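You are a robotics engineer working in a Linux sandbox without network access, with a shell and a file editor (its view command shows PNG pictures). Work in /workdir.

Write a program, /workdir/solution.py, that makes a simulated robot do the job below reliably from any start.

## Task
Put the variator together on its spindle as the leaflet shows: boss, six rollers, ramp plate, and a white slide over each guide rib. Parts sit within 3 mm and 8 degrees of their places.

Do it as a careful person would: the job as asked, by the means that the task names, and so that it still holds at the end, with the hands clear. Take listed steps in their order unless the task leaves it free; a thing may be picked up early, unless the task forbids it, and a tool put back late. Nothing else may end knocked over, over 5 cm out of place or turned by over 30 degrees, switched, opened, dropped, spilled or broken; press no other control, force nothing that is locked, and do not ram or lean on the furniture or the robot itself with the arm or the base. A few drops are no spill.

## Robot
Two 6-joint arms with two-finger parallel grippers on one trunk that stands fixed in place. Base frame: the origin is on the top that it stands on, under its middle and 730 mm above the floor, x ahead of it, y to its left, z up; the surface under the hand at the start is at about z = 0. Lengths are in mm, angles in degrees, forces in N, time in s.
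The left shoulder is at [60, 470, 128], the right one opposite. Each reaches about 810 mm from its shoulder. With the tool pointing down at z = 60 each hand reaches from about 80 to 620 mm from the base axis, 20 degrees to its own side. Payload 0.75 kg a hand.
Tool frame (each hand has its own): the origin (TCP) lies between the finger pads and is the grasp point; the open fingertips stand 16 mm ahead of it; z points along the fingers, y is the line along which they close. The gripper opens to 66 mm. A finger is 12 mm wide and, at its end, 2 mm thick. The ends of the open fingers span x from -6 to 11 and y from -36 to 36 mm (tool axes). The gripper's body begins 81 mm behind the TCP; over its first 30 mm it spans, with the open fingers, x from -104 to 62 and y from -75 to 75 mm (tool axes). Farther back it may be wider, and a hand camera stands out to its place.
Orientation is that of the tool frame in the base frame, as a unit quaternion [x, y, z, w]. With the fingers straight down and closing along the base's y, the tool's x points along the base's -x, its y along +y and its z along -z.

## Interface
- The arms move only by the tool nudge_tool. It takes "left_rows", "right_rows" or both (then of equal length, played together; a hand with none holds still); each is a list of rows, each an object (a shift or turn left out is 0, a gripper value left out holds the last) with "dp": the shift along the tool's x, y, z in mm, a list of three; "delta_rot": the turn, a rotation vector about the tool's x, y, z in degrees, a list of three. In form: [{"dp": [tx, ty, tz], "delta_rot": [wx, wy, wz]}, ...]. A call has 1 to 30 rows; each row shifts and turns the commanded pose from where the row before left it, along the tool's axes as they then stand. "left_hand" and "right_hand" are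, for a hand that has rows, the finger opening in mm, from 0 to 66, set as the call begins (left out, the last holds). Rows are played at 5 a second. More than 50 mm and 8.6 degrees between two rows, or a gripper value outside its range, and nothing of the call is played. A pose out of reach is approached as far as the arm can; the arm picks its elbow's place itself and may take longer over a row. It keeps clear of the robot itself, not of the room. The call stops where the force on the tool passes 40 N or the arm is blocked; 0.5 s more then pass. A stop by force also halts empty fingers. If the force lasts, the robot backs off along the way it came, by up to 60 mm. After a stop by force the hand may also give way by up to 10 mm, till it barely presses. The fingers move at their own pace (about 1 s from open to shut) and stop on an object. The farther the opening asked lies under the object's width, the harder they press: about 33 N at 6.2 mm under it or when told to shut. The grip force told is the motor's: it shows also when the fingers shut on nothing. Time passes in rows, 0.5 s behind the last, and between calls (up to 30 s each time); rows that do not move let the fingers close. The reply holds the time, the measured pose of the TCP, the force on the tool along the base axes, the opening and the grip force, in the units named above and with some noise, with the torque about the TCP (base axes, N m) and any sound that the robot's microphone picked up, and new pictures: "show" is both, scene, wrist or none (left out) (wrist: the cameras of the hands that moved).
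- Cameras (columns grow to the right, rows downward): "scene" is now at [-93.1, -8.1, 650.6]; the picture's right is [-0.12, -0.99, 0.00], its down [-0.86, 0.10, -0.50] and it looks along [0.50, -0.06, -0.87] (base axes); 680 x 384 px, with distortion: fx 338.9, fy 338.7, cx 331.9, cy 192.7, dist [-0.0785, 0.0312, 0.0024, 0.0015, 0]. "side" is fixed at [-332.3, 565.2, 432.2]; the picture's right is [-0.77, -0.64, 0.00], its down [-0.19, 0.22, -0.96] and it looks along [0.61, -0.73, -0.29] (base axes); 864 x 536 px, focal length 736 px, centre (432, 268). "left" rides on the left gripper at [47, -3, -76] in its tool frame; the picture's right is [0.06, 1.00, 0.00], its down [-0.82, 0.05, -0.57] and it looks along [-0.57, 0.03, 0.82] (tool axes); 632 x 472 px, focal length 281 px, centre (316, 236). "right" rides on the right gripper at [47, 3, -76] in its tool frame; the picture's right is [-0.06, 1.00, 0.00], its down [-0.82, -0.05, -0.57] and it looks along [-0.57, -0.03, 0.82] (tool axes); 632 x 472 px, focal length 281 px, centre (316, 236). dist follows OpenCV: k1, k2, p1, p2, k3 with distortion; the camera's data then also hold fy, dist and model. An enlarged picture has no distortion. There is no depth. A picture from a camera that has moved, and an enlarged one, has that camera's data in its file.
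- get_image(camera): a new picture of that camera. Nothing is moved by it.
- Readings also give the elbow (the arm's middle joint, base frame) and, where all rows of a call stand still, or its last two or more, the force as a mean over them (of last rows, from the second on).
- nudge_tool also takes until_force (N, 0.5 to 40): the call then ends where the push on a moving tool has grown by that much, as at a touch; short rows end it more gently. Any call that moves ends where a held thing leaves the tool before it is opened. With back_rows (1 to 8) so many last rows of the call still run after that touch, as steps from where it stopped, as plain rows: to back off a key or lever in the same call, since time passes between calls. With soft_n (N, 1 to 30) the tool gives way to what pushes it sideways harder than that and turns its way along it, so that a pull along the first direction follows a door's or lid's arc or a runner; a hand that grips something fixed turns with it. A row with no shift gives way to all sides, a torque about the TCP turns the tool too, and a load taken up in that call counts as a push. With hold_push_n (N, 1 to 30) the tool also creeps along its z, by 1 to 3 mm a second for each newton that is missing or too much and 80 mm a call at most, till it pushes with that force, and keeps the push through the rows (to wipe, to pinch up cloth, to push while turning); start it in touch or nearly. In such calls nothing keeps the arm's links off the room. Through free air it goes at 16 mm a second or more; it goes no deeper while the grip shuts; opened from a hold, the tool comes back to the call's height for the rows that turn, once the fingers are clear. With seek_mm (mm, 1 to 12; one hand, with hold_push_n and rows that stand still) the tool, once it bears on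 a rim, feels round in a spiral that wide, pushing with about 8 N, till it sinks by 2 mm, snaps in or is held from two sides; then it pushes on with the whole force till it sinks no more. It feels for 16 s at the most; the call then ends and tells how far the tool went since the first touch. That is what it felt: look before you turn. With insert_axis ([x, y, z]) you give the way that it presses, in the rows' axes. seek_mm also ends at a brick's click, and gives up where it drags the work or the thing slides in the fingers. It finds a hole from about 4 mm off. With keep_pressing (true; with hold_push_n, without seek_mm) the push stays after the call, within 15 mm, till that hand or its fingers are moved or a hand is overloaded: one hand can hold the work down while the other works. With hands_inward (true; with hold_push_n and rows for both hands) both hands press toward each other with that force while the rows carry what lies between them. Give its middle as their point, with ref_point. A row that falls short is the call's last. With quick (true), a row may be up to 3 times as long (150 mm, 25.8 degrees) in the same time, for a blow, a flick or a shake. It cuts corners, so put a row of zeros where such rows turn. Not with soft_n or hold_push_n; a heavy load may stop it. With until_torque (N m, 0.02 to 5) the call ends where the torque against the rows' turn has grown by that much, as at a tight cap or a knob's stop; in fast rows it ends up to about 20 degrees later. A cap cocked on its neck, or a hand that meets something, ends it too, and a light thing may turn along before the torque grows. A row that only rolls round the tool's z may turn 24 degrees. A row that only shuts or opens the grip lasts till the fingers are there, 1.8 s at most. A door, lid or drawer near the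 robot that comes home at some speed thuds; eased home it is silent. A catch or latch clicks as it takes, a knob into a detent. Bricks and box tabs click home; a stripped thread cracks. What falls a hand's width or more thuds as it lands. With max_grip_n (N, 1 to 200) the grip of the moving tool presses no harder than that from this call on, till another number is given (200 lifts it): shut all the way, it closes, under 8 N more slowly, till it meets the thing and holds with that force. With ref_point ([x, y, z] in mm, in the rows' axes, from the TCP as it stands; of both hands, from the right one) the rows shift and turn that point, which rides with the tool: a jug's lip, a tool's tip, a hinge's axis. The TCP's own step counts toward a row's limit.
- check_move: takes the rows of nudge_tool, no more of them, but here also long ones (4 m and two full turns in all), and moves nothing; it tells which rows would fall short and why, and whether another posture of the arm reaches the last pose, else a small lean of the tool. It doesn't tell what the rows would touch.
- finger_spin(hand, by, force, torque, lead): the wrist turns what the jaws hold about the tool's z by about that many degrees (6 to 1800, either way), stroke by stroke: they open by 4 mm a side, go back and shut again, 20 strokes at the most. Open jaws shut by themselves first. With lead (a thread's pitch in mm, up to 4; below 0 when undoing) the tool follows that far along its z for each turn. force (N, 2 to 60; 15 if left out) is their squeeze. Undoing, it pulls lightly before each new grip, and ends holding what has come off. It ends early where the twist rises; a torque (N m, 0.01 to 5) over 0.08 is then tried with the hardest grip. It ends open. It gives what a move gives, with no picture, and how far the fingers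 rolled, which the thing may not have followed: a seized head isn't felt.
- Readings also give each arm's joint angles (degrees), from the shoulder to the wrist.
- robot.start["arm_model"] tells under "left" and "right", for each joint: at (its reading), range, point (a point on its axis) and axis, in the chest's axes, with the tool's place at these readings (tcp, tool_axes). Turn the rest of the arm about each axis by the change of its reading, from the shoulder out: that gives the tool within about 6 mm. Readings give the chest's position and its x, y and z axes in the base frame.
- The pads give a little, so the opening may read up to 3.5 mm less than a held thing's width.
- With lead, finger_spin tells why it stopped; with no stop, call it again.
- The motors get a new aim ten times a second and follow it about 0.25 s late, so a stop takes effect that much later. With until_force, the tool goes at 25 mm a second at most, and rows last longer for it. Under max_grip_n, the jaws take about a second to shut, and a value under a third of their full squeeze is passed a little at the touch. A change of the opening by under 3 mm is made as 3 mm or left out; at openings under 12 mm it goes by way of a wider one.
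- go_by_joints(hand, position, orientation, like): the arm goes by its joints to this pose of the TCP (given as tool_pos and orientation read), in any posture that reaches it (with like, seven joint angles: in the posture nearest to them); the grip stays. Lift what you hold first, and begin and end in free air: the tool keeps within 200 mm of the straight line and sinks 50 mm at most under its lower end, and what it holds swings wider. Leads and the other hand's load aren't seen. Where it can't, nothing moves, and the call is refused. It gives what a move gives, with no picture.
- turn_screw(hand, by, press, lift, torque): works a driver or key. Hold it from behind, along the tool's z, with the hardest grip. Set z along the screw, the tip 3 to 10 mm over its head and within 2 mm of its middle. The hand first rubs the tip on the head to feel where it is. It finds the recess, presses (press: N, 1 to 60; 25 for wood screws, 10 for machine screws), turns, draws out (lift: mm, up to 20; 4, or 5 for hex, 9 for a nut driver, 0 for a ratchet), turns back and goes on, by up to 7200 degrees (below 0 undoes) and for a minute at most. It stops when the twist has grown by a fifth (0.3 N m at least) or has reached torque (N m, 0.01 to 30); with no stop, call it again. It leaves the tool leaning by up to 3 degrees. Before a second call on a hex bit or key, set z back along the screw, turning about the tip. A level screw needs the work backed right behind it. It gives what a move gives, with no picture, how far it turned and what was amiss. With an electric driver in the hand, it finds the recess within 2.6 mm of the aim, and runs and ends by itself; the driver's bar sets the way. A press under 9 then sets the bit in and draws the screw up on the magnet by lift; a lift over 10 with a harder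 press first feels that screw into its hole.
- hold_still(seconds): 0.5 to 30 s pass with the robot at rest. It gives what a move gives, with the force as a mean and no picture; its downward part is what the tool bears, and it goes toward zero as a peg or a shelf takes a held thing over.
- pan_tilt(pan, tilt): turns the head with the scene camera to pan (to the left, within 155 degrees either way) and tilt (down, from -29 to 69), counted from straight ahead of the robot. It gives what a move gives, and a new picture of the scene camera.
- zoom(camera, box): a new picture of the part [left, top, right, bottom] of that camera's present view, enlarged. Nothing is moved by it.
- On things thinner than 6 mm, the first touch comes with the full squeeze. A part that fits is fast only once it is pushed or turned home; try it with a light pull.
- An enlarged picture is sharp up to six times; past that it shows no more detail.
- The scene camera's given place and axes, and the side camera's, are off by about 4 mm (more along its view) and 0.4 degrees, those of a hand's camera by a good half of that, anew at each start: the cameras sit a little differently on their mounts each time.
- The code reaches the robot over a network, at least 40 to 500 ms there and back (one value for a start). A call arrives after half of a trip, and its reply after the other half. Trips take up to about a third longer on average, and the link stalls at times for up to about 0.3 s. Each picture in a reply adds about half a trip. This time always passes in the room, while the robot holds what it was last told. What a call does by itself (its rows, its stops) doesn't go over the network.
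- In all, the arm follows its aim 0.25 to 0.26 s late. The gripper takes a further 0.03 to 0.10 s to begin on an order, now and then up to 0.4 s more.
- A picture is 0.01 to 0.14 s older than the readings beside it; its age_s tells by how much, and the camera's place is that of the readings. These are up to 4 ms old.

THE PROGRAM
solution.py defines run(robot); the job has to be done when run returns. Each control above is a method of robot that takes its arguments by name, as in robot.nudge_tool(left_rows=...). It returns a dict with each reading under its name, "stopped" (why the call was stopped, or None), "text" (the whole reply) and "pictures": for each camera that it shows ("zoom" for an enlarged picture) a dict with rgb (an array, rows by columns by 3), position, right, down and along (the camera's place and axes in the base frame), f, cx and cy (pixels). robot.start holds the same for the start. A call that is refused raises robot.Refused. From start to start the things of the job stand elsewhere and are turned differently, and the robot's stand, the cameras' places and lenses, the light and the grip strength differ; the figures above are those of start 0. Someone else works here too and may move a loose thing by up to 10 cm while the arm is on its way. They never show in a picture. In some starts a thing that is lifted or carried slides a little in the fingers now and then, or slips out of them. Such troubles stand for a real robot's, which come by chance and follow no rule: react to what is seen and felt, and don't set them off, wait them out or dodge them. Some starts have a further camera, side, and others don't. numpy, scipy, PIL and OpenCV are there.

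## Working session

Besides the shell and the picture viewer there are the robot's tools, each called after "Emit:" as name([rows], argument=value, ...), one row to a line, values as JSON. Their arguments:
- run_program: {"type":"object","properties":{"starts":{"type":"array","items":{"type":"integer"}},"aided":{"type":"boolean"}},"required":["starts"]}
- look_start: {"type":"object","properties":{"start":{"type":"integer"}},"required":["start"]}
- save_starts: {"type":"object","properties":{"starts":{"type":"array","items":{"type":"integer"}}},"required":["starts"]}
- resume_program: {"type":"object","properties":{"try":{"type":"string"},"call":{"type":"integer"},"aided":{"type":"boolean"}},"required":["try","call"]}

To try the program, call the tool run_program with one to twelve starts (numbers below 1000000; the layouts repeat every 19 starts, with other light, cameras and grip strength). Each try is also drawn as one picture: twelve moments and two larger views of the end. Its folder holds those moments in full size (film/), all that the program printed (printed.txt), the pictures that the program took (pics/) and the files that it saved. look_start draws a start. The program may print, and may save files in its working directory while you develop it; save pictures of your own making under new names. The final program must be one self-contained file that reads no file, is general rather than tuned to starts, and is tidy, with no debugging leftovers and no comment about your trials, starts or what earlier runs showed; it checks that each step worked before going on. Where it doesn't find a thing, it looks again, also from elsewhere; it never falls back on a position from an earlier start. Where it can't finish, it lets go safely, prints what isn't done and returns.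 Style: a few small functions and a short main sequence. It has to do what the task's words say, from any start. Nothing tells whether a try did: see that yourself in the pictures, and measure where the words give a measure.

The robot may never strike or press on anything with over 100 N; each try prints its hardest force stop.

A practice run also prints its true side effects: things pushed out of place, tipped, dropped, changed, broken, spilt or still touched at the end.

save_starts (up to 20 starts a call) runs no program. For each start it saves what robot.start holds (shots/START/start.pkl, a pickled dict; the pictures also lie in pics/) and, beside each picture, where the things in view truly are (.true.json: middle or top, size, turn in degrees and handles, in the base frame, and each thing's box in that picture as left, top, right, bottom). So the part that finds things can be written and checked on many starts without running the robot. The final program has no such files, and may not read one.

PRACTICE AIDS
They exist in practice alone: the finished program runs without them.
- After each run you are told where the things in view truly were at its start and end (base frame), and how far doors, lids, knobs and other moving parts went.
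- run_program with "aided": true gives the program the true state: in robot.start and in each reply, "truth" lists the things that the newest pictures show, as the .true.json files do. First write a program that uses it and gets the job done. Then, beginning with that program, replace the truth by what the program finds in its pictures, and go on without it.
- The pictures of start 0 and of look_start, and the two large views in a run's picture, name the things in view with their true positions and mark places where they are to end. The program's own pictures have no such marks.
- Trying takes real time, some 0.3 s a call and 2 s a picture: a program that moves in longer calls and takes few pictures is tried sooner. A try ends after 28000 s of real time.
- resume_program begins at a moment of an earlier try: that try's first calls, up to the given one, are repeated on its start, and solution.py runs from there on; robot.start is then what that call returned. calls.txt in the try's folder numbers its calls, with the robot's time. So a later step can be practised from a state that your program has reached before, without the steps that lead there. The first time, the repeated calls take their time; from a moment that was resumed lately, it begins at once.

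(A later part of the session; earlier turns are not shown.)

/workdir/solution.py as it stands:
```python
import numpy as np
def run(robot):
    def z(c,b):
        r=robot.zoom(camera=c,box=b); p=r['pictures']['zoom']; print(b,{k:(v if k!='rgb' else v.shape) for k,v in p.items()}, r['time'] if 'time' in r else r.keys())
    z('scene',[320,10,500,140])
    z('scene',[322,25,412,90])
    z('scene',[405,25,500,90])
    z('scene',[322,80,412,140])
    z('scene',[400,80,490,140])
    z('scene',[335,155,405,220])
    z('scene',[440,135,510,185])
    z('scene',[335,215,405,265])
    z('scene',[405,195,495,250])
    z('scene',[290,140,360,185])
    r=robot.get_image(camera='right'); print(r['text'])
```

Emit:
run_program(starts=[1])

```text
start 1: the program ran to its end; ended at 1 s after 11 calls; force stops 0; side effects: none; picture: runs/002_start1/film.png
truly, at the start (base frame, mm): variator boss middle [444.0, 33.0, 19.0], turned 123.0 degrees; ramp plate middle [429.0, -413.0, 7.0], turned -131.0 degrees; roller weight middle [321.0, -430.0, 9.0], turned 3.0 degrees; roller weight middle [205.0, -337.0, 17.0], turned 92.0 degrees; roller weight middle [259.0, -221.0, 17.0], turned 106.0 degrees; roller weight middle [398.0, -297.0, 7.0], turned -143.0 degrees; roller weight middle [437.0, -181.0, 9.0], turned -141.0 degrees; roller weight middle [272.0, -59.0, 9.0], turned -64.0 degrees; plate slide middle [181.0, -70.0, 8.0], turned -23.0 degrees; plate slide middle [231.0, -150.0, 8.0], turned 34.0 degrees; plate slide middle [438.0, -59.0, 8.0], turned -151.0 degrees; rocker carrier middle [395.0, 482.0, 21.0], turned -90.0 degrees; float bowl middle [282.0, 380.0, 22.0], turned -90.0 degrees; scrap tray middle [412.0, 320.0, 12.0], turned -90.0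 degrees; lapped cylinder head middle [340.0, 666.0, 76.0], turned -90.0 degrees; roller holder middle [245.0, -285.0, 5.0], turned -91.0 degrees
truly, at the end (base frame, mm): variator boss middle [444.0, 33.0, 19.0], turned 123.0 degrees; ramp plate middle [429.0, -413.0, 7.0], turned -131.0 degrees; roller weight middle [321.0, -430.0, 9.0], turned 3.0 degrees; roller weight middle [205.0, -337.0, 17.0], turned 92.0 degrees; roller weight middle [259.0, -221.0, 17.0], turned 106.0 degrees; roller weight middle [398.0, -297.0, 7.0], turned -143.0 degrees; roller weight middle [437.0, -181.0, 9.0], turned -141.0 degrees; roller weight middle [272.0, -59.0, 9.0], turned -64.0 degrees; plate slide middle [181.0, -70.0, 8.0], turned -23.0 degrees; plate slide middle [231.0, -150.0, 8.0], turned 34.0 degrees; plate slide middle [438.0, -59.0, 8.0], turned -151.0 degrees; rocker carrier middle [395.0, 482.0, 21.0], turned -90.0 degrees; float bowl middle [282.0, 380.0, 22.0], turned -90.0 degrees; scrap tray middle [412.0, 320.0, 12.0], turned -90.0 degrees; lapped cylinder head middle [340.0, 666.0, 76.0], turned -90.0 degrees; roller holder middle [245.0, -285.0, 5.0], turned -91.0 degrees
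ray([-0.0566, -0.9984,  0.    ]), 'down': array([-0.8293,  0.047 , -0.5568]), 'along': array([ 0.5559, -0.0315, -0.8307]), 'f': 1997.9, 'cx': 117.9, 'cy': 715.4, 'age_s': 0.1, 'rgb': (385, 680, 3)} dict_keys(['stopped', 'text', '6.24 times; it has an f, cx and cy of its own', 'pictures'])
[400, 80, 490, 140] {'position': array([-88.6,  -4.1, 655.1]), 'right': array([-0.0566, -0.9984,  0.    ]), 'down': array([-0.8293,  0.047 , -0.5568]), 'along': array([ 0.5559, -0.0315, -0.8307]), 'f': 1956.9, 'cx': -365.1, 'cy': 709.7, 'age_s': 0.088, 'rgb': (385, 680, 3)} dict_keys(['stopped', 'text', '6.12 times; it has an f, cx and cy of its own', 'pictures'])
[335, 155, 405, 220] {'position': array([-88.6,  -4.1, 655.1]), 'right': array([-0.0566, -0.9984,  0.    ]), 'down': array([-0.8293,  0.047 , -0.5568]), 'along': array([ 0.5559, -0.0315, -0.8307]), 'f': 1884.7, 'cx': 114.5, 'cy': 223.5, 'age_s': 0.108, 'rgb': (385, 680, 3)} dict_keys(['stopped', 'text', '5.89 times; it has an f, cx and cy of its own', 'pictures'])
[440, 135, 510, 185] {'position': array([-88.6,  -4.1, 655.1]), 'right': array([-0.0566, -0.9984,  0.    ]), 'down': array([-0.8293,  0.047 , -0.5568]), 'along': array([ 0.5559, -0.0315, -0.8307]), 'f': 2388.1, 'cx': -746.4, 'cy': 443.3, 'age_s': 0.095, 'rgb': (385, 680, 3)} dict_keys(['stopped', 'text', '7.46 times; it has an f, cx and cy of its own', 'pictures'])
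[335, 215, 405, 265] {'position': array([-88.6,  -4.1, 655.1]), 'right': array([-0.0566, -0.9984,  0.    ]), 'down': array([-0.8293,  0.047 , -0.5568]), 'along': array([ 0.5559, -0.0315, -0.8307]), 'f': 2445.3, 'cx': 47.5, 'cy': -170.5, 'age_s': 0.116, 'rgb': (385, 680, 3)} dict_keys(['stopped', 'text', '7.64 times; it has an f, cx and cy of its own', 'pictures'])
[405, 195, 495, 250] {'position': array([-88.6,  -4.1, 655.1]), 'right': array([-0.0566, -0.9984,  0.    ]), 'down': array([-0.8293,  0.047 , -0.5568]), 'along': array([ 0.5559, -0.0315, -0.8307]), 'f': 2197.4, 'cx': -481.6, 'cy': -14.9, 'age_s': 0.103, 'rgb': (385, 680, 3)} dict_keys(['stopped', 'text', '6.87 times; it has an f, cx and cy of its own', 'pictures'])
[290, 140, 360, 185] {'position': array([-88.6,  -4.1, 655.1]), 'right': array([-0.0566, -0.9984,  0.    ]), 'down': array([-0.8293,  0.047 , -0.5568]), 'along': array([ 0.5559, -0.0315, -0.8307]), 'f': 2719.6, 'cx': 399.2, 'cy': 450.6, 'age_s': 0.101, 'rgb': (385, 680, 3)} dict_keys(['stopped', 'text', '8.50 times; it has an f, cx and cy of its own', 'pictures'])
taken
```

```bash
cd /workdir; ls -R runs/002_start1; cat runs/002_start1/calls.txt; cat > mont.py <<'E'
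import sys,cv2,numpy as np
def mont(files,out,cols=2,scale=1.0,label=True):
    ims=[cv2.imread(f) if isinstance(f,str) else f for f in files]
    ims=[cv2.resize(i,None,fx=scale,fy=scale,interpolation=cv2.INTER_AREA if scale<1 else cv2.INTER_CUBIC) for i in ims]
    h=max(i.shape[0] for i in ims); w=max(i.shape[1] for i in ims)
    rows=(len(ims)+cols-1)//cols
    M=np.zeros((rows*h,cols*w,3),np.uint8)
    for k,i in enumerate(ims):
        y,x=k//cols*h,k%cols*w
        M[y:y+i.shape[0],x:x+i.shape[1]]=i
        if label and isinstance(files[k],str): cv2.putText(M,files[k].split('/')[-1][:-4],(x+4,y+16),0,0.5,(0,255,255),1)
    cv2.imwrite(out,M)
if __name__=='__main__':
    mont(sys.argv[4:],sys.argv[1],int(sys.argv[2]),float(sys.argv[3]))
E
cd runs/002_start1/pics; f=($(ls *zoom*.png)); cd /workdir; python3 mont.py v/a.png 2 1 $(for i in 1 2 3 4; do echo runs/002_start1/pics/${f[$i]}; done);  python3 mont.py v/b.png 2 1 $(for i in 0 5 6 7 8 9; do echo runs/002_start1/pics/${f[$i]}; done)
```

```text
runs/002_start1:
calls.txt
film
film.png
pics
printed.txt
solution.py

runs/002_start1/film:
00_0s.png
01_0s.png
02_0s.png
03_0s.png
04_0s.png
05_0s.png
06_1s.png
07_1s.png
08_1s.png
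09_1s.png
10_1s.png
11_1s.png

runs/002_start1/pics:
000_left.json
000_left.png
000_right.json
000_right.png
000_scene.json
000_scene.png
000_side.json
000_side.png
001_zoom.json
001_zoom.png
002_zoom.json
002_zoom.png
003_zoom.json
003_zoom.png
004_zoom.json
004_zoom.png
005_zoom.json
005_zoom.png
006_zoom.json
006_zoom.png
007_zoom.json
007_zoom.png
008_zoom.json
008_zoom.png
009_zoom.json
009_zoom.png
010_zoom.json
010_zoom.png
011_right.json
011_right.png
1 0.1 s zoom
2 0.2 s zoom
3 0.3 s zoom
4 0.5 s zoom
5 0.6 s zoom
6 0.7 s zoom
7 0.8 s zoom
8 0.9 s zoom
9 1.1 s zoom
10 1.2 s zoom
11 1.3 s get_image
```

View /workdir/v/a.png

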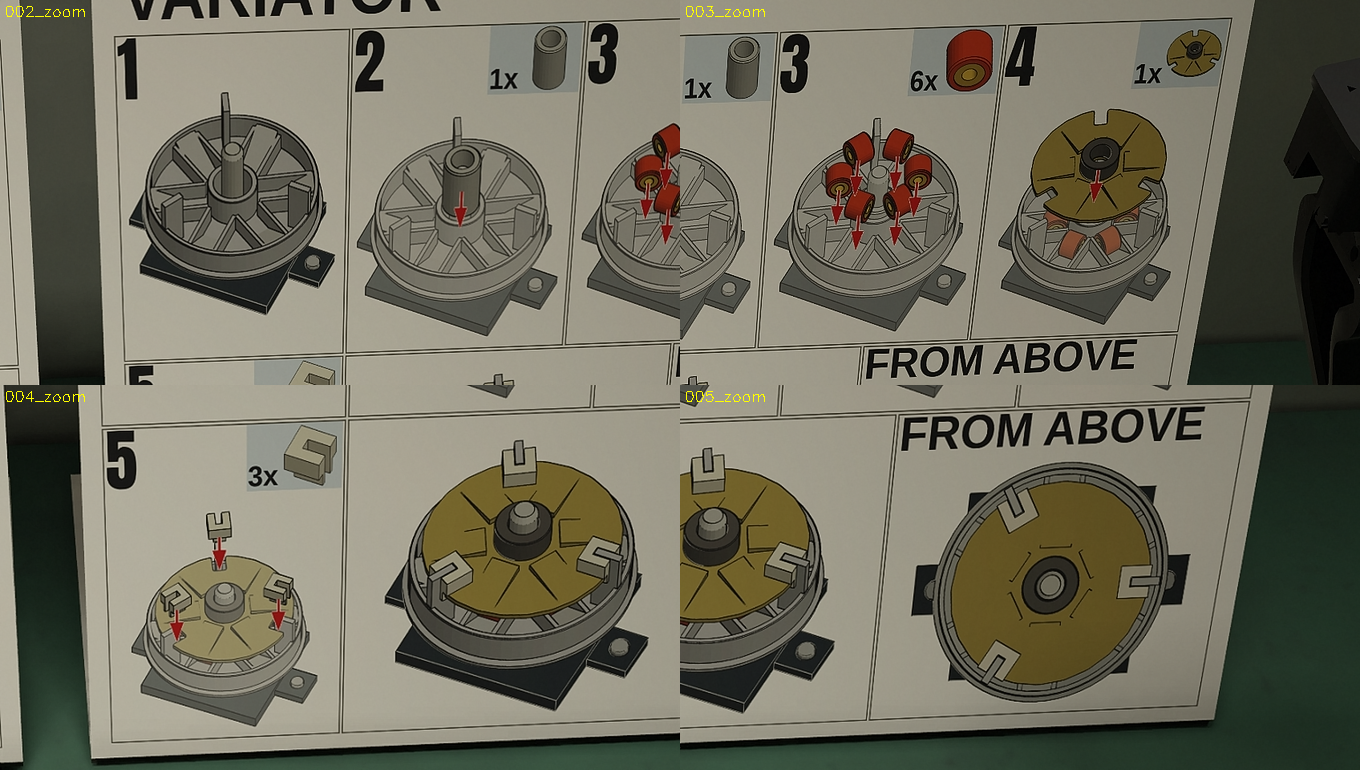

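View /workdir/v/b.png

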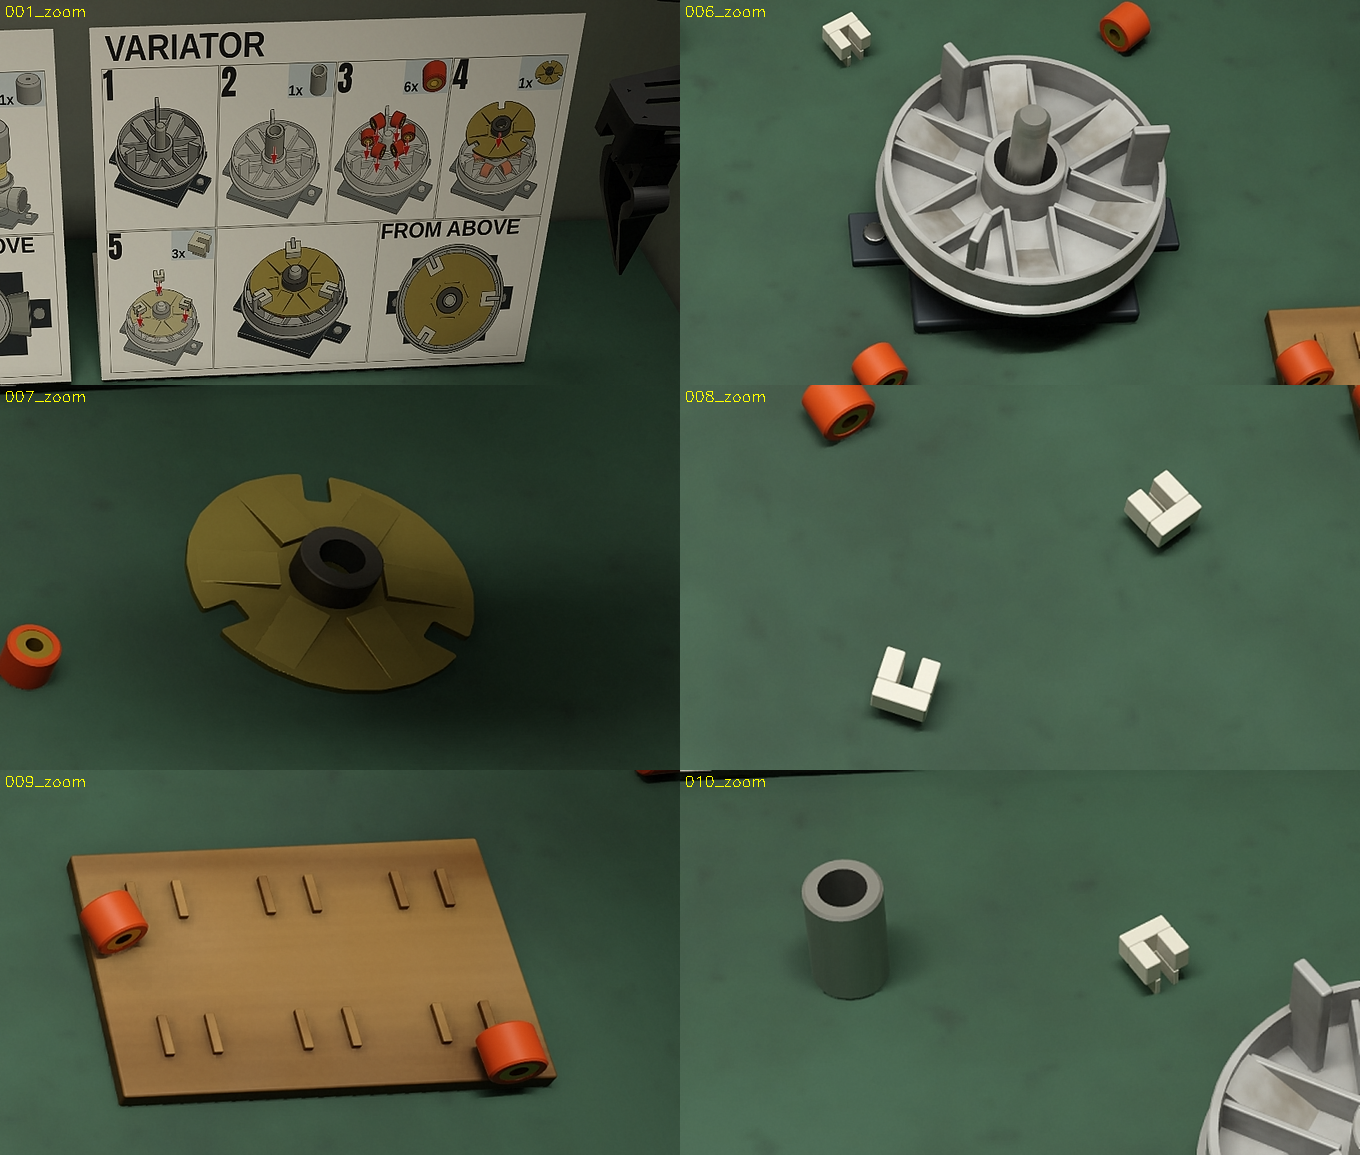

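View /workdir/runs/002_start1/film.png

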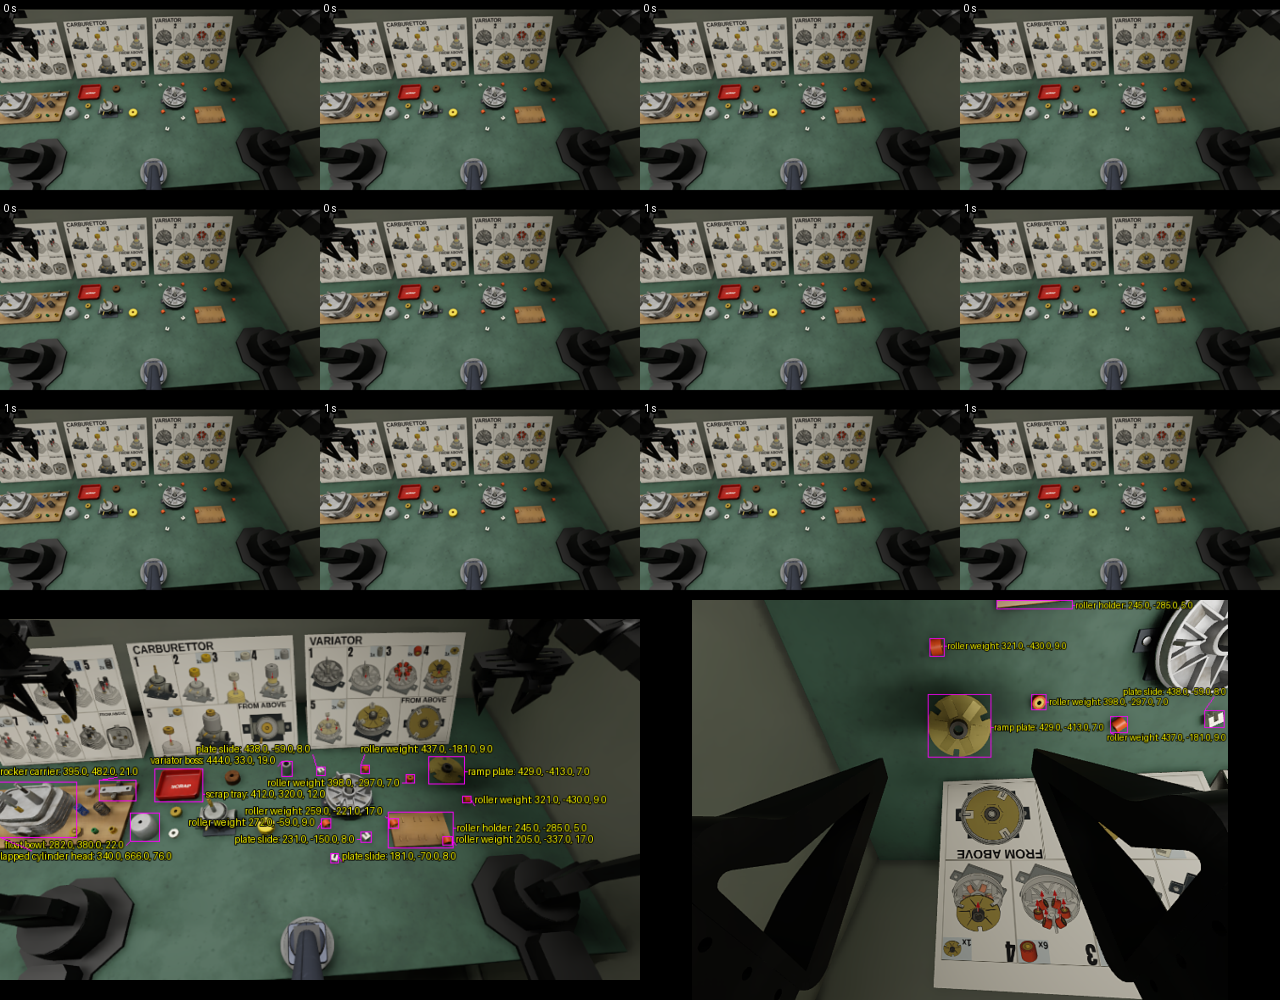

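```bash
cd /workdir
cat > base.py <<'E'
import numpy as np, pickle, cv2
from scipy.spatial.transform import Rotation as Rot
np.set_printoptions(precision=2,suppress=True,linewidth=160)
DOWN=np.diag([-1.,1,-1])
def Rz(a): return Rot.from_euler('z',a,degrees=True).as_matrix()
def Ry(a): return Rot.from_euler('y',a,degrees=True).as_matrix()
def Rx(a): return Rot.from_euler('x',a,degrees=True).as_matrix()
def rv(R): return Rot.from_matrix(R).as_rotvec(degrees=True)
LOG=[]
class Arm:
    def __init__(s,robot,side):
        s.robot=robot; s.side=side; s.read(robot.start); s.cp=s.p.copy(); s.cR=s.R.copy()
    def read(s,r):
        s.r=r; s.p=np.array(r[s.side+'_tool_pos']); s.R=Rot.from_quat(r[s.side+'_orientation']).as_matrix()
        s.q=np.array(r[s.side+'_joint angles']); s.F=np.array(r[s.side+'_wrist_force']); s.w=r[s.side+'_width']
    def rows(s,p,R,step=30,turn=8,n=None):
        d=np.array(p,float)-s.cp; w=rv(s.cR.T@R)
        n=n or int(max(1,np.ceil(np.linalg.norm(d)/step),np.ceil(np.linalg.norm(w)/turn)))
        out=[]; Rc=s.cR; dR=Rot.from_rotvec(w/n,degrees=True).as_matrix()
        for i in range(n):
            out.append({'dp':(Rc.T@d/n).tolist(),'delta_rot':(w/n).tolist()}); Rc=Rc@dR
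        return out
    def go(s,p,R=None,step=30,turn=8,n=None,still=0,grip=None,tag='',**k):
        R=s.cR if R is None else R
        rows=s.rows(p,R,step,turn,n)+[{'dp':[0,0,0]}]*still
        if grip is not None: k[s.side+'_hand']=grip
        while rows:
            r=s.robot.nudge_tool(**{s.side+'_rows':rows[:30]},**k); rows=rows[30:]
        s.cp=np.array(p,float); s.cR=R; s.read(r)
        print(tag,s.side,'t',r['time'],'cmd',s.cp,'err',s.p-s.cp,'rot',rv(s.R@s.cR.T),'F',s.F,'w',s.w,r['stopped'] or '')
        return r
    def shot(s,box=None,cam=None,tag=''):
        cam=cam or s.side
        r=s.robot.zoom(camera=cam,box=box) if box else s.robot.get_image(camera=cam)
        p=r['pictures']['zoom' if box else cam]
        LOG.append(dict(tag=tag,cam=cam,pic=p,p=s.p,R=s.R,q=s.q,w=s.w,truth=r.get('truth')))
        return p
def save(): pickle.dump(LOG,open('log.pkl','wb'))
E
cat > exp.py <<'E'
def run(robot):
    A=Arm(robot,'right')
    for i in range(3): r=A.go(A.cp,tag='zero')
    print(r['text']); print(r.keys())
    A.go([340,-115,150],DOWN,still=2)
    for i in range(2): A.go(A.cp,tag='zero')
    A.shot(); A.shot([166,0,466,224])
    for ax in range(3):
        for d in [0.5]*6+[-0.5]*10+[2,2,2,-2,-2,-2,-2,2,2]:
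            e=np.zeros(3); e[ax]=d
            p0=A.p.copy(); A.go(A.cp+e,tag=f'ax{ax} {d}'); print('      moved',A.p-p0,A.q)
    A.go([340,-115,100],DOWN,still=2); A.shot()
    A.go([375,-115,100],DOWN,still=2); A.shot()
    save()
E
cat base.py exp.py > solution.py
```

```text
(no output)
```

Emit:
run_program(starts=[1], aided=true)

```text
start 1: the program ran to its end; ended at 69 s after 87 calls; force stops 0; side effects: none; picture: runs/003_start1/film.png
truly, at the start (base frame, mm): variator boss middle [444.0, 33.0, 19.0], turned 123.0 degrees; ramp plate middle [429.0, -413.0, 7.0], turned -131.0 degrees; roller weight middle [321.0, -430.0, 9.0], turned 3.0 degrees; roller weight middle [205.0, -337.0, 17.0], turned 92.0 degrees; roller weight middle [259.0, -221.0, 17.0], turned 106.0 degrees; roller weight middle [398.0, -297.0, 7.0], turned -143.0 degrees; roller weight middle [437.0, -181.0, 9.0], turned -141.0 degrees; roller weight middle [272.0, -59.0, 9.0], turned -64.0 degrees; plate slide middle [181.0, -70.0, 8.0], turned -23.0 degrees; plate slide middle [231.0, -150.0, 8.0], turned 34.0 degrees; plate slide middle [438.0, -59.0, 8.0], turned -151.0 degrees; rocker carrier middle [395.0, 482.0, 21.0], turned -90.0 degrees; float bowl middle [282.0, 380.0, 22.0], turned -90.0 degrees; scrap tray middle [412.0, 320.0, 12.0], turned -90.0 degrees; lapped cylinder head middle [340.0, 666.0, 76.0], turned -90.0 degrees; roller holder middle [245.0, -285.0, 5.0], turned -91.0 degrees
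truly, at the end (base frame, mm): variator boss middle [444.0, 33.0, 19.0], turned 123.0 degrees; ramp plate middle [429.0, -413.0, 7.0], turned -131.0 degrees; roller weight middle [321.0, -430.0, 9.0], turned 3.0 degrees; roller weight middle [205.0, -337.0, 17.0], turned 92.0 degrees; roller weight middle [259.0, -221.0, 17.0], turned 106.0 degrees; roller weight middle [398.0, -297.0, 7.0], turned -143.0 degrees; roller weight middle [437.0, -181.0, 9.0], turned -141.0 degrees; roller weight middle [272.0, -59.0, 9.0], turned -64.0 degrees; plate slide middle [181.0, -70.0, 8.0], turned -23.0 degrees; plate slide middle [231.0, -150.0, 8.0], turned 34.0 degrees; plate slide middle [438.0, -59.0, 8.0], turned -151.0 degrees; roller holder middle [245.0, -285.0, 5.0], turned -91.0 degrees; new float middle [272.0, 85.0, 11.0], turned -90.0 degrees; rocker carrier middle [395.0, 482.0, 21.0], turned -90.0 degrees; leaflet middle [621.0, -240.0, 133.0], turned -90.0 degrees; float bowl middle [282.0, 380.0, 22.0], turned -90.0 degrees
.5 -1.5 -2.6] rot [-0.8   0.11 -0.11] F [0.3 0.8 0.6] w 66.0 
      moved [-0.1  0.  -0.1] [51.7 19.8  0.  78.6 -0.4 82.4 51.7]
ax2 -0.5 right t 57.1 cmd [ 340. -115.  149.] err [ 1.7 -1.1 -2.4] rot [-0.69  0.   -0.11] F [2.5 2.7 1.8] w 66.0 
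      moved [ 0.2  0.4 -0.3] [51.7 19.8  0.  78.6 -0.4 82.2 51.7]
ax2 -0.5 right t 57.9 cmd [ 340.  -115.   148.5] err [ 1.6 -1.1 -2. ] rot [-0.69  0.   -0.11] F [1.6 2.4 0.7] w 66.0 
      moved [-0.1  0.  -0.1] [51.7 19.8  0.  78.6 -0.4 82.2 51.7]
ax2 -0.5 right t 58.6 cmd [ 340. -115.  148.] err [ 1.8 -0.8 -1.7] rot [-0.57 -0.11 -0.11] F [1.4 1.  1.2] w 66.0 
      moved [ 0.2  0.3 -0.2] [51.7 19.8  0.  78.7 -0.4 82.  51.8]
ax2 2 right t 59.4 cmd [ 340. -115.  150.] err [ 1.7 -0.8 -3.8] rot [-0.57 -0.11 -0.11] F [1.  1.1 0.9] w 66.0 
      moved [-0.1  0.  -0.1] [51.7 19.8  0.  78.7 -0.4 82.  51.8]
ax2 2 right t 60.2 cmd [ 340. -115.  152.] err [ 1.1 -2.  -5.7] rot [-0.92  0.11 -0.11] F [-0.9 -0.5 -1. ] w 66.0 
      moved [-0.6 -1.2  0.1] [51.7 19.8  0.  78.7 -0.4 82.3 51.8]
ax2 2 right t 61.0 cmd [ 340. -115.  154.] err [ 0.7 -2.3 -7.6] rot [-1.03  0.23 -0.11] F [ 0.2 -1.1 -1.1] w 66.0 
      moved [-0.4 -0.3  0.1] [51.7 19.8  0.  78.7 -0.4 82.5 51.8]
ax2 -2 right t 61.7 cmd [ 340. -115.  152.] err [ 0.7 -2.3 -5.4] rot [-1.03  0.23 -0.11] F [-0.1 -0.7 -1.1] w 66.0 
      moved [0.  0.  0.2] [51.7 19.7  0.  78.7 -0.4 82.5 51.8]
ax2 -2 right t 62.5 cmd [ 340. -115.  150.] err [ 1.1 -1.7 -3.4] rot [-0.8   0.11  0.  ] F [1.5 1.8 0.9] w 66.0 
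      moved [0.4 0.6 0. ] [51.7 19.7  0.  78.7 -0.4 82.3 51.8]
ax2 -2 right t 63.3 cmd [ 340. -115.  148.] err [ 1.2 -1.5 -1.9] rot [-0.69  0.    0.  ] F [2.1 2.9 2.1] w 66.0 
      moved [ 0.1  0.2 -0.5] [51.7 19.7  0.  78.8 -0.4 82.1 51.8]
ax2 -2 right t 64.0 cmd [ 340. -115.  146.] err [ 1.5 -1.1 -1.5] rot [-0.57 -0.11  0.  ] F [1.3 1.7 1.7] w 66.0 
      moved [ 0.3  0.4 -1.6] [51.7 19.7  0.  79.  -0.4 81.7 51.8]
ax2 2 right t 64.8 cmd [ 340. -115.  148.] err [ 1.5 -1.2 -3.5] rot [-0.69 -0.11  0.  ] F [0.8 0.2 0.7] w 66.0 
      moved [ 0.  -0.1  0. ] [51.7 19.7  0.  79.1 -0.4 81.7 51.8]
ax2 2 right t 65.6 cmd [ 340. -115.  150.] err [ 1.  -1.8 -5.5] rot [-0.8  0.   0. ] F [-1.3 -0.9 -0.5] w 66.0 
      moved [-0.5 -0.6  0. ] [51.7 19.7  0.  79.1 -0.4 81.9 51.8]
 right t 67.0 cmd [ 340. -115.  100.] err [ 1.1 -0.5  1.5] rot [-0.23 -0.46  0.  ] F [0.2 0.2 1.2] w 66.0 
 right t 68.5 cmd [ 375. -115.  100.] err [-0.4 -2.2 -1.7] rot [-0.46 -0.23 -0.34] F [-4.  -4.7 -1.1] w 66.0
```

```bash
cd /workdir; ls runs/003_start1 . ; head -32 runs/003_start1/printed.txt | cut -c1-600; grep -A1 -E '^ax[01]' runs/003_start1/printed.txt | grep -v '^--' | paste - - | sed -E 's/right t [0-9.]+ cmd \[[^]]*\]//; s/w 66.0//; s/ +/ /g' | cut -c1-170; python3 mont.py v/a.png 2 1 runs/003_start1/pics/0[0-9][1-9]*.png; ls runs/003_start1/pics/
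```

```text
.:
base.py
exp.py
mont.py
pics
runs
shots
solution.py
start0
v

runs/003_start1:
calls.txt
film
film.png
log.pkl
pics
printed.txt
solution.py
zero right t 0.8 cmd [ 352.3 -383.9  285.1] err [-0.2  0.1 -0.1] rot [ 0.11  0.   -0.  ] F [ 0.8 -1.   1.4] w 66.0 
zero right t 1.6 cmd [ 352.3 -383.9  285.1] err [-0.2  0.1 -0.1] rot [ 0.11  0.   -0.  ] F [0.3 0.5 0.5] w 66.0 
zero right t 2.3 cmd [ 352.3 -383.9  285.1] err [-0.2  0.1 -0.1] rot [ 0.11  0.   -0.  ] F [1.4 1.1 0.2] w 66.0 
time: 2.3
left_tool_pos: [396.8, 469.6, 280.6]
left_orientation: [0.002, 1.0, 0.001, -0.007]
left_wrist_force: [0.0, -0.5, 1.1]
left_mean force: [0.74, 0.07, 0.46]
left_moment: [0.02, 0.07, -0.02]
left_width: 66.0
left_gripper_force: 0.0
left_joint angles: [0.1, -3.0, 0.0, 83.6, -0.1, 100.3, -0.1]
left_elbow: [103.9, 469.9, 431.0]
right_tool_pos: [352.1, -383.8, 285.0]
right_orientation: [-0.002, 1.0, 0.001, -0.006]
right_wrist_force: [1.4, 1.1, 0.2]
right_mean force: [0.98, 0.32, 0.77]
right_moment: [-0.03, 0.11, -0.02]
right_width: 66.0
right_gripper_force: 0.0
right_joint angles: [16.3, -9.1, 0.0, 89.3, 0.3, 100.5, 16.1]
right_elbow: [71.1, -467.0, 434.2]
right joints allow a turn about the tool's z of: [150.0, -190.0]
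chest position: [-0.0, -0.1, 128.0]
chest axes: [[1.0, 0.0, 0.0], [0.0, 1.0, 0.0], [0.0, 0.0, 1.0]]
head pan, tilt: [-3.2, 56.2]
dict_keys(['stopped', 'text', 'time', 'left_tool_pos', 'left_orientation', 'left_wrist_force', 'left_mean force', 'left_moment', 'left_width', 'left_gripper_force', 'left_joint angles', 'left_elbow', 'right_tool_pos', 'right_orientation', 'right_wrist_force', 'right_mean force', 'right_moment', 'right_width', 'right_gripper_force', 'right_joint angles', 'right_elbow', "right joints allow a turn about the tool's z of", 'chest position', 'chest axes', 'head pan, tilt', 'truth', 'pictures'])
 right t 5.5 cmd [ 340. -115.  150.] err [-1.4 -3.4 -0.9] rot [-0.57  0.11  0.  ] F [-2.8 -4.2 -1.3] w 66.0 
zero right t 6.3 cmd [ 340. -115.  150.] err [-1.3 -3.2 -0.9] rot [-0.57  0.    0.  ] F [-3.1 -4.5 -0.9] w 66.0 
zero right t 7.1 cmd [ 340. -115.  150.] err [-1.2 -3.1 -0.8] rot [-0.57  0.    0.  ] F [-3.2 -4.5 -0.7] w 66.0 
ax0 0.5 right t 8.1 cmd [ 340.5 -115.   150. ] err [-1.5 -2.9 -0.8] rot [-0.46  0.    0.  ] F [-2.6 -2.8 -0.2] w 66.0 
      moved [0.2 0.2 0. ] [51.8 19.   0.  79.3 -0.3 82.1 51.8]
ax0 0.5 err [-1.5 -2.9 -0.8] rot [-0.46 0. 0. ] F [-2.6 -2.8 -0.2] 	 moved [0.2 0.2 0. ] [51.8 19. 0. 79.3 -0.3 82.1 51.8]
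ax0 0.5 err [-1.8 -2.5 -1.7] rot [-0.57 0. 0. ] F [-3.4 -4.4 -1.5] 	 moved [ 0.2 0.4 -0.9] [51.8 19.1 0. 79.2 -0.3 82.1 51.8]
ax0 0.5 err [-1.7 -1.9 -1. ] rot [-0.57 -0.11 0. ] F [-3.2 -5. -1.6] 	 moved [0.6 0.6 0.7] [51.8 19.2 0. 79.1 -0.3 82.1 51.8]
ax0 0.5 err [-2.1 -1.8 -0.9] rot [-0.57 -0.11 0. ] F [-2.9 -3.5 -1.6] 	 moved [0.1 0.1 0.1] [51.8 19.2 0. 79. -0.3 82.1 51.8]
ax0 0.5 err [-2.1 -1.7 -0.7] rot [-0.46 -0.11 -0.11] F [-3.8 -5.7 -0.8] 	 moved [0.5 0.1 0.2] [51.7 19.2 0. 78.9 -0.3 82.1 51.8]
ax0 0.5 err [-0.9 -0.2 -0.3] rot [-0.34 -0.34 -0.11] F [-3.8 -3.9 -1.4] 	 moved [1.7 1.5 0.4] [51.7 19.5 0. 78.4 -0.3 82.1 51.8]
ax0 -0.5 err [-0.3 -0.4 -0.6] rot [-0.46 -0.23 -0.23] F [-3.7 -4.8 -2.1] 	 moved [ 0.1 -0.2 -0.3] [51.6 19.6 0. 78.4 -0.3 82.3 51.8]
ax0 -0.5 err [ 0.3 -0.4 -0.6] rot [-0.46 -0.23 -0.23] F [-0.9 -2.1 0.1] 	 moved [0.1 0. 0. ] [51.6 19.6 0. 78.3 -0.4 82.3 51.8]
ax0 -0.5 err [ 0.8 -0.4 -0.6] rot [-0.46 -0.23 -0.23] F [-1. 0. 0.3] 	 moved [0. 0. 0.] [51.6 19.6 0. 78.3 -0.4 82.3 51.8]
ax0 -0.5 err [ 1.3 -0.5 -0.7] rot [-0.46 -0.23 -0.23] F [1.4 0.6 1.1] 	 moved [ 0. -0.1 -0.1] [51.6 19.6 0. 78.3 -0.4 82.3 51.8]
ax0 -0.5 err [ 1.7 -0.5 -0.8] rot [-0.46 -0.11 -0.11] F [0.9 0.8 0.2] 	 moved [-0.1 0. -0.1] [51.6 19.6 0. 78.4 -0.4 82.3 51.8]
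ax0 -0.5 err [ 2.2 -0.6 -1. ] rot [-0.46 -0.11 -0.11] F [0.8 0.4 0.9] 	 moved [ 0. -0.1 -0.2] [51.6 19.6 0. 78.4 -0.4 82.3 51.8]
ax0 -0.5 err [ 1.8 -0.6 -1.5] rot [-0.46 -0.11 -0.11] F [1.9 1.5 0.9] 	 moved [-0.9 0. -0.5] [51.7 19.6 0. 78.5 -0.4 82.3 51.8]
ax0 -0.5 err [ 1.9 -1.2 -2.4] rot [-0.69 0. -0.11] F [2. 2.5 0.8] 	 moved [-0.4 -0.6 -0.9] [51.7 19.6 0. 78.7 -0.4 82.3 51.8]
ax0 -0.5 err [ 1.5 -1.2 -3.1] rot [-0.8 0.11 -0.11] F [3.4 2.9 0.8] 	 moved [-0.9 0. -0.7] [51.8 19.6 0. 78.8 -0.4 82.3 51.9]
ax0 -0.5 err [ 1.8 -1.2 -3.2] rot [-0.8 0.11 0. ] F [2.3 2.8 2.5] 	 moved [-0.2 0. -0.1] [51.8 19.6 0. 78.9 -0.4 82.3 51.9]
ax0 2 err [-0.2 -1.2 -3.3] rot [-0.8 0.11 0. ] F [ 0.7 0. -0.5] 	 moved [ 0. 0. -0.1] [51.8 19.6 0. 78.9 -0.4 82.3 51.9]
ax0 2 err [-1.4 -2. -3.3] rot [-0.8 0.11 -0.23] F [-1.9 -1.5 -0.6] 	 moved [ 0.8 -0.8 0. ] [51.7 19.6 0. 78.9 -0.4 82.3 51.8]
ax0 2 err [-1.1 -2.1 -1.8] rot [-0.57 -0.11 -0.23] F [-3.1 -4.8 -1.4] 	 moved [ 2.3 -0.1 1.5] [51.5 19.6 0. 78.5 -0.4 82.3 51.6]
ax0 -2 err [ 1. -2. -1.6] rot [-0.46 -0.11 -0.23] F [-1.3 -2.1 -0.9] 	 moved [0.1 0.1 0.2] [51.5 19.6 0. 78.5 -0.4 82.3 51.6]
ax0 -2 err [ 2.1 -1.2 -1.6] rot [-0.46 -0.11 -0.11] F [0.2 0.9 1.4] 	 moved [-0.9 0.8 0. ] [51.6 19.6 0. 78.5 -0.4 82.3 51.7]
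ax0 -2 err [ 2.1 -0.9 -2.8] rot [-0.69 0.11 0. ] F [1.7 3.4 1.1] 	 moved [-2. 0.3 -1.2] [51.8 19.6 0. 78.8 -0.4 82.3 51.9]
ax0 -2 err [ 1.8 -1.1 -5.1] rot [-1.03 0.23 0. ] F [2.9 3.4 2. ] 	 moved [-2.3 -0.2 -2.3] [52. 19.6 0. 79.2 -0.4 82.1 52.1]
ax0 2 err [-0.2 -1.1 -5.1] rot [-1.03 0.23 0. ] F [ 0.6 0.3 -0.7] 	 moved [0. 0. 0.] [52. 19.6 0. 79.2 -0.4 82.1 52.1]
ax0 2 err [-1.7 -1.2 -4.9] rot [-1.03 0.23 -0.11] F [-3.1 -2.9 -1.5] 	 moved [ 0.5 -0.1 0.2] [52. 19.6 0. 79.2 -0.4 82.1 52.1]
ax1 0.5 err [-1.2 -1.8 -4.7] rot [-0.92 0.23 -0.11] F [-2.9 -2.3 -0.9] 	 moved [ 0.5 -0.1 0.2] [52. 19.6 0. 79.1 -0.4 82.1 52.1]
ax1 0.5 err [-1.1 -2.3 -4.6] rot [-0.92 0.23 -0.11] F [-1.9 -2.4 -1.1] 	 moved [0.1 0. 0.1] [52. 19.6 0. 79.1 -0.4 82.1 52.1]
ax1 0.5 err [-1.1 -2.3 -4. ] rot [-0.8 0.11 -0.11] F [-3.9 -3.3 -0.8] 	 moved [0. 0.5 0.6] [52. 19.6 0. 79. -0.4 82.1 52.1]
ax1 0.5 err [-0.4 -1.8 -2.5] rot [-0.57 -0.11 -0.11] F [-2.9 -5.2 -0.8] 	 moved [0.7 1. 1.5] [52. 19.6 0. 78.7 -0.4 82.1 52.1]
ax1 0.5 err [-0.2 -2. -2.1] rot [-0.57 -0.11 -0.11] F [-3.2 -5.4 -1.5] 	 moved [0.2 0.3 0.4] [52. 19.6 0. 78.6 -0.4 82.1 52.1]
ax1 0.5 err [ 0.5 -2. -1.2] rot [-0.34 -0.23 -0.11] F [-4.1 -4.5 -1.6] 	 moved [0.7 0.5 0.9] [52. 19.7 0. 78.3 -0.4 82.2 52.1]
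ax1 -0.5 err [ 0.5 -1.4 -1.2] rot [-0.34 -0.23 -0.11] F [-3.2 -5.2 -1.5] 	 moved [0. 0.1 0. ] [52. 19.7 0. 78.3 -0.4 82.2 52.1]
ax1 -0.5 err [ 0.6 -0.9 -1.2] rot [-0.34 -0.23 -0.11] F [-1.1 0.4 0.1] 	 moved [0.1 0. 0. ] [52. 19.7 0. 78.3 -0.4 82.2 52.1]
ax1 -0.5 err [ 0.6 -0.4 -1.3] rot [-0.46 -0.23 -0.11] F [1.2 1.9 2. ] 	 moved [ 0. 0. -0.1] [52. 19.7 0. 78.3 -0.4 82.2 52.1]
ax1 -0.5 err [ 0.8 -0.5 -1.7] rot [-0.46 -0.11 -0.11] F [1.8 1.7 1.4] 	 moved [ 0.2 -0.6 -0.4] [51.9 19.7 0. 78.4 -0.4 82.2 52. ]
ax1 -0.5 err [ 0.9 0.3 -1.8] rot [-0.46 -0.11 -0.11] F [2.2 2.6 1.2] 	 moved [ 0.1 0.3 -0.1] [51.9 19.7 0. 78.4 -0.4 82.2 52. ]
ax1 -0.5 err [ 0.5 -0.1 -2.9] rot [-0.69 0. -0.11] F [1.4 3.3 0.9] 	 moved [-0.4 -0.9 -1.1] [51.9 19.7 0. 78.6 -0.4 82.2 52. ]
ax1 -0.5 err [ 0.5 0.3 -3. ] rot [-0.69 0. -0.11] F [0.8 3.1 1.2] 	 moved [ 0. -0.1 -0.1] [51.9 19.7 0. 78.6 -0.4 82.2 52. ]
ax1 -0.5 err [ 0.4 0.7 -3.1] rot [-0.69 0. -0.11] F [2.2 2.7 1. ] 	 moved [-0.1 -0.1 -0.1] [51.9 19.7 0. 78.6 -0.4 82.2 52. ]
ax1 -0.5 err [ 0.5 0.4 -3.6] rot [-0.8 0.11 -0.11] F [1.5 2.4 0.8] 	 moved [ 0.1 -0.8 -0.5] [51.8 19.7 0. 78.8 -0.4 82.2 51.9]
ax1 -0.5 err [ 0.4 0.8 -3.7] rot [-0.8 0.11 -0.11] F [1.8 4.1 2.2] 	 moved [-0.1 -0.1 -0.1] [51.8 19.7 0. 78.8 -0.4 82.2 51.9]
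ax1 2 err [ 0.4 -1.3 -3.7] rot [-0.8 0.11 -0.11] F [ 0.6 0.4 -0.1] 	 moved [ 0. -0.1 0. ] [51.8 19.7 0. 78.8 -0.4 82.2 51.9]
ax1 2 err [ 1. -2.7 -2.7] rot [-0.69 0. -0.11] F [-3.4 -4. -1.5] 	 moved [0.6 0.6 1. ] [51.8 19.7 0. 78.6 -0.4 82.2 51.9]
ax1 2 err [ 1. -2.4 -1.2] rot [-0.46 -0.23 0. ] F [-4. -4.6 -1.8] 	 moved [0. 2.3 1.5] [51.9 19.8 0. 78.1 -0.4 82.3 52. ]
ax1 -2 err [ 1.1 -0.4 -1.3] rot [-0.46 -0.23 0. ] F [ 0.1 -0.4 0.7] 	 moved [ 0.1 0. -0.1] [51.9 19.8 0. 78.1 -0.4 82.3 52. ]
ax1 -2 err [ 0.5 0.9 -2.2] rot [-0.57 -0.11 0. ] F [2.3 3.2 1.9] 	 moved [-0.6 -0.7 -0.9] [51.9 19.9 0. 78.3 -0.4 82.3 52. ]
ax1 -2 err [ 1. 0.8 -4.9] rot [-0.92 0.11 -0.11] F [2.1 4.2 1.2] 	 moved [ 0.5 -2.1 -2.7] [51.8 19.9 0. 78.8 -0.4 82.2 51.9]
ax1 -2 err [ 1. 0.7 -6.8] rot [-1.15 0.46 -0.23] F [4.2 4.3 0.3] 	 moved [ 0. -2.1 -1.9] [51.6 19.8 0. 79.2 -0.4 82.2 51.7]
ax1 2 err [ 0.9 -1.3 -6.7] rot [-1.15 0.46 -0.23] F [1.1 2.4 0.1] 	 moved [-0.1 0. 0.1] [51.6 19.8 0. 79.2 -0.4 82.1 51.7]
ax1 2 err [ 0.8 -2.8 -6.3] rot [-1.15 0.34 -0.11] F [-2. -2.5 -1.9] 	 moved [-0.1 0.5 0.4] [51.6 19.8 0. 79.1 -0.4 82.1 51.7]
000_left.json
000_left.png
000_right.json
000_right.png
000_scene.json
000_scene.png
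000_side.json
000_side.png
008_right.json
008_right.png
009_zoom.json
009_zoom.png
097_right.json
097_right.png
099_right.json
099_right.png
```

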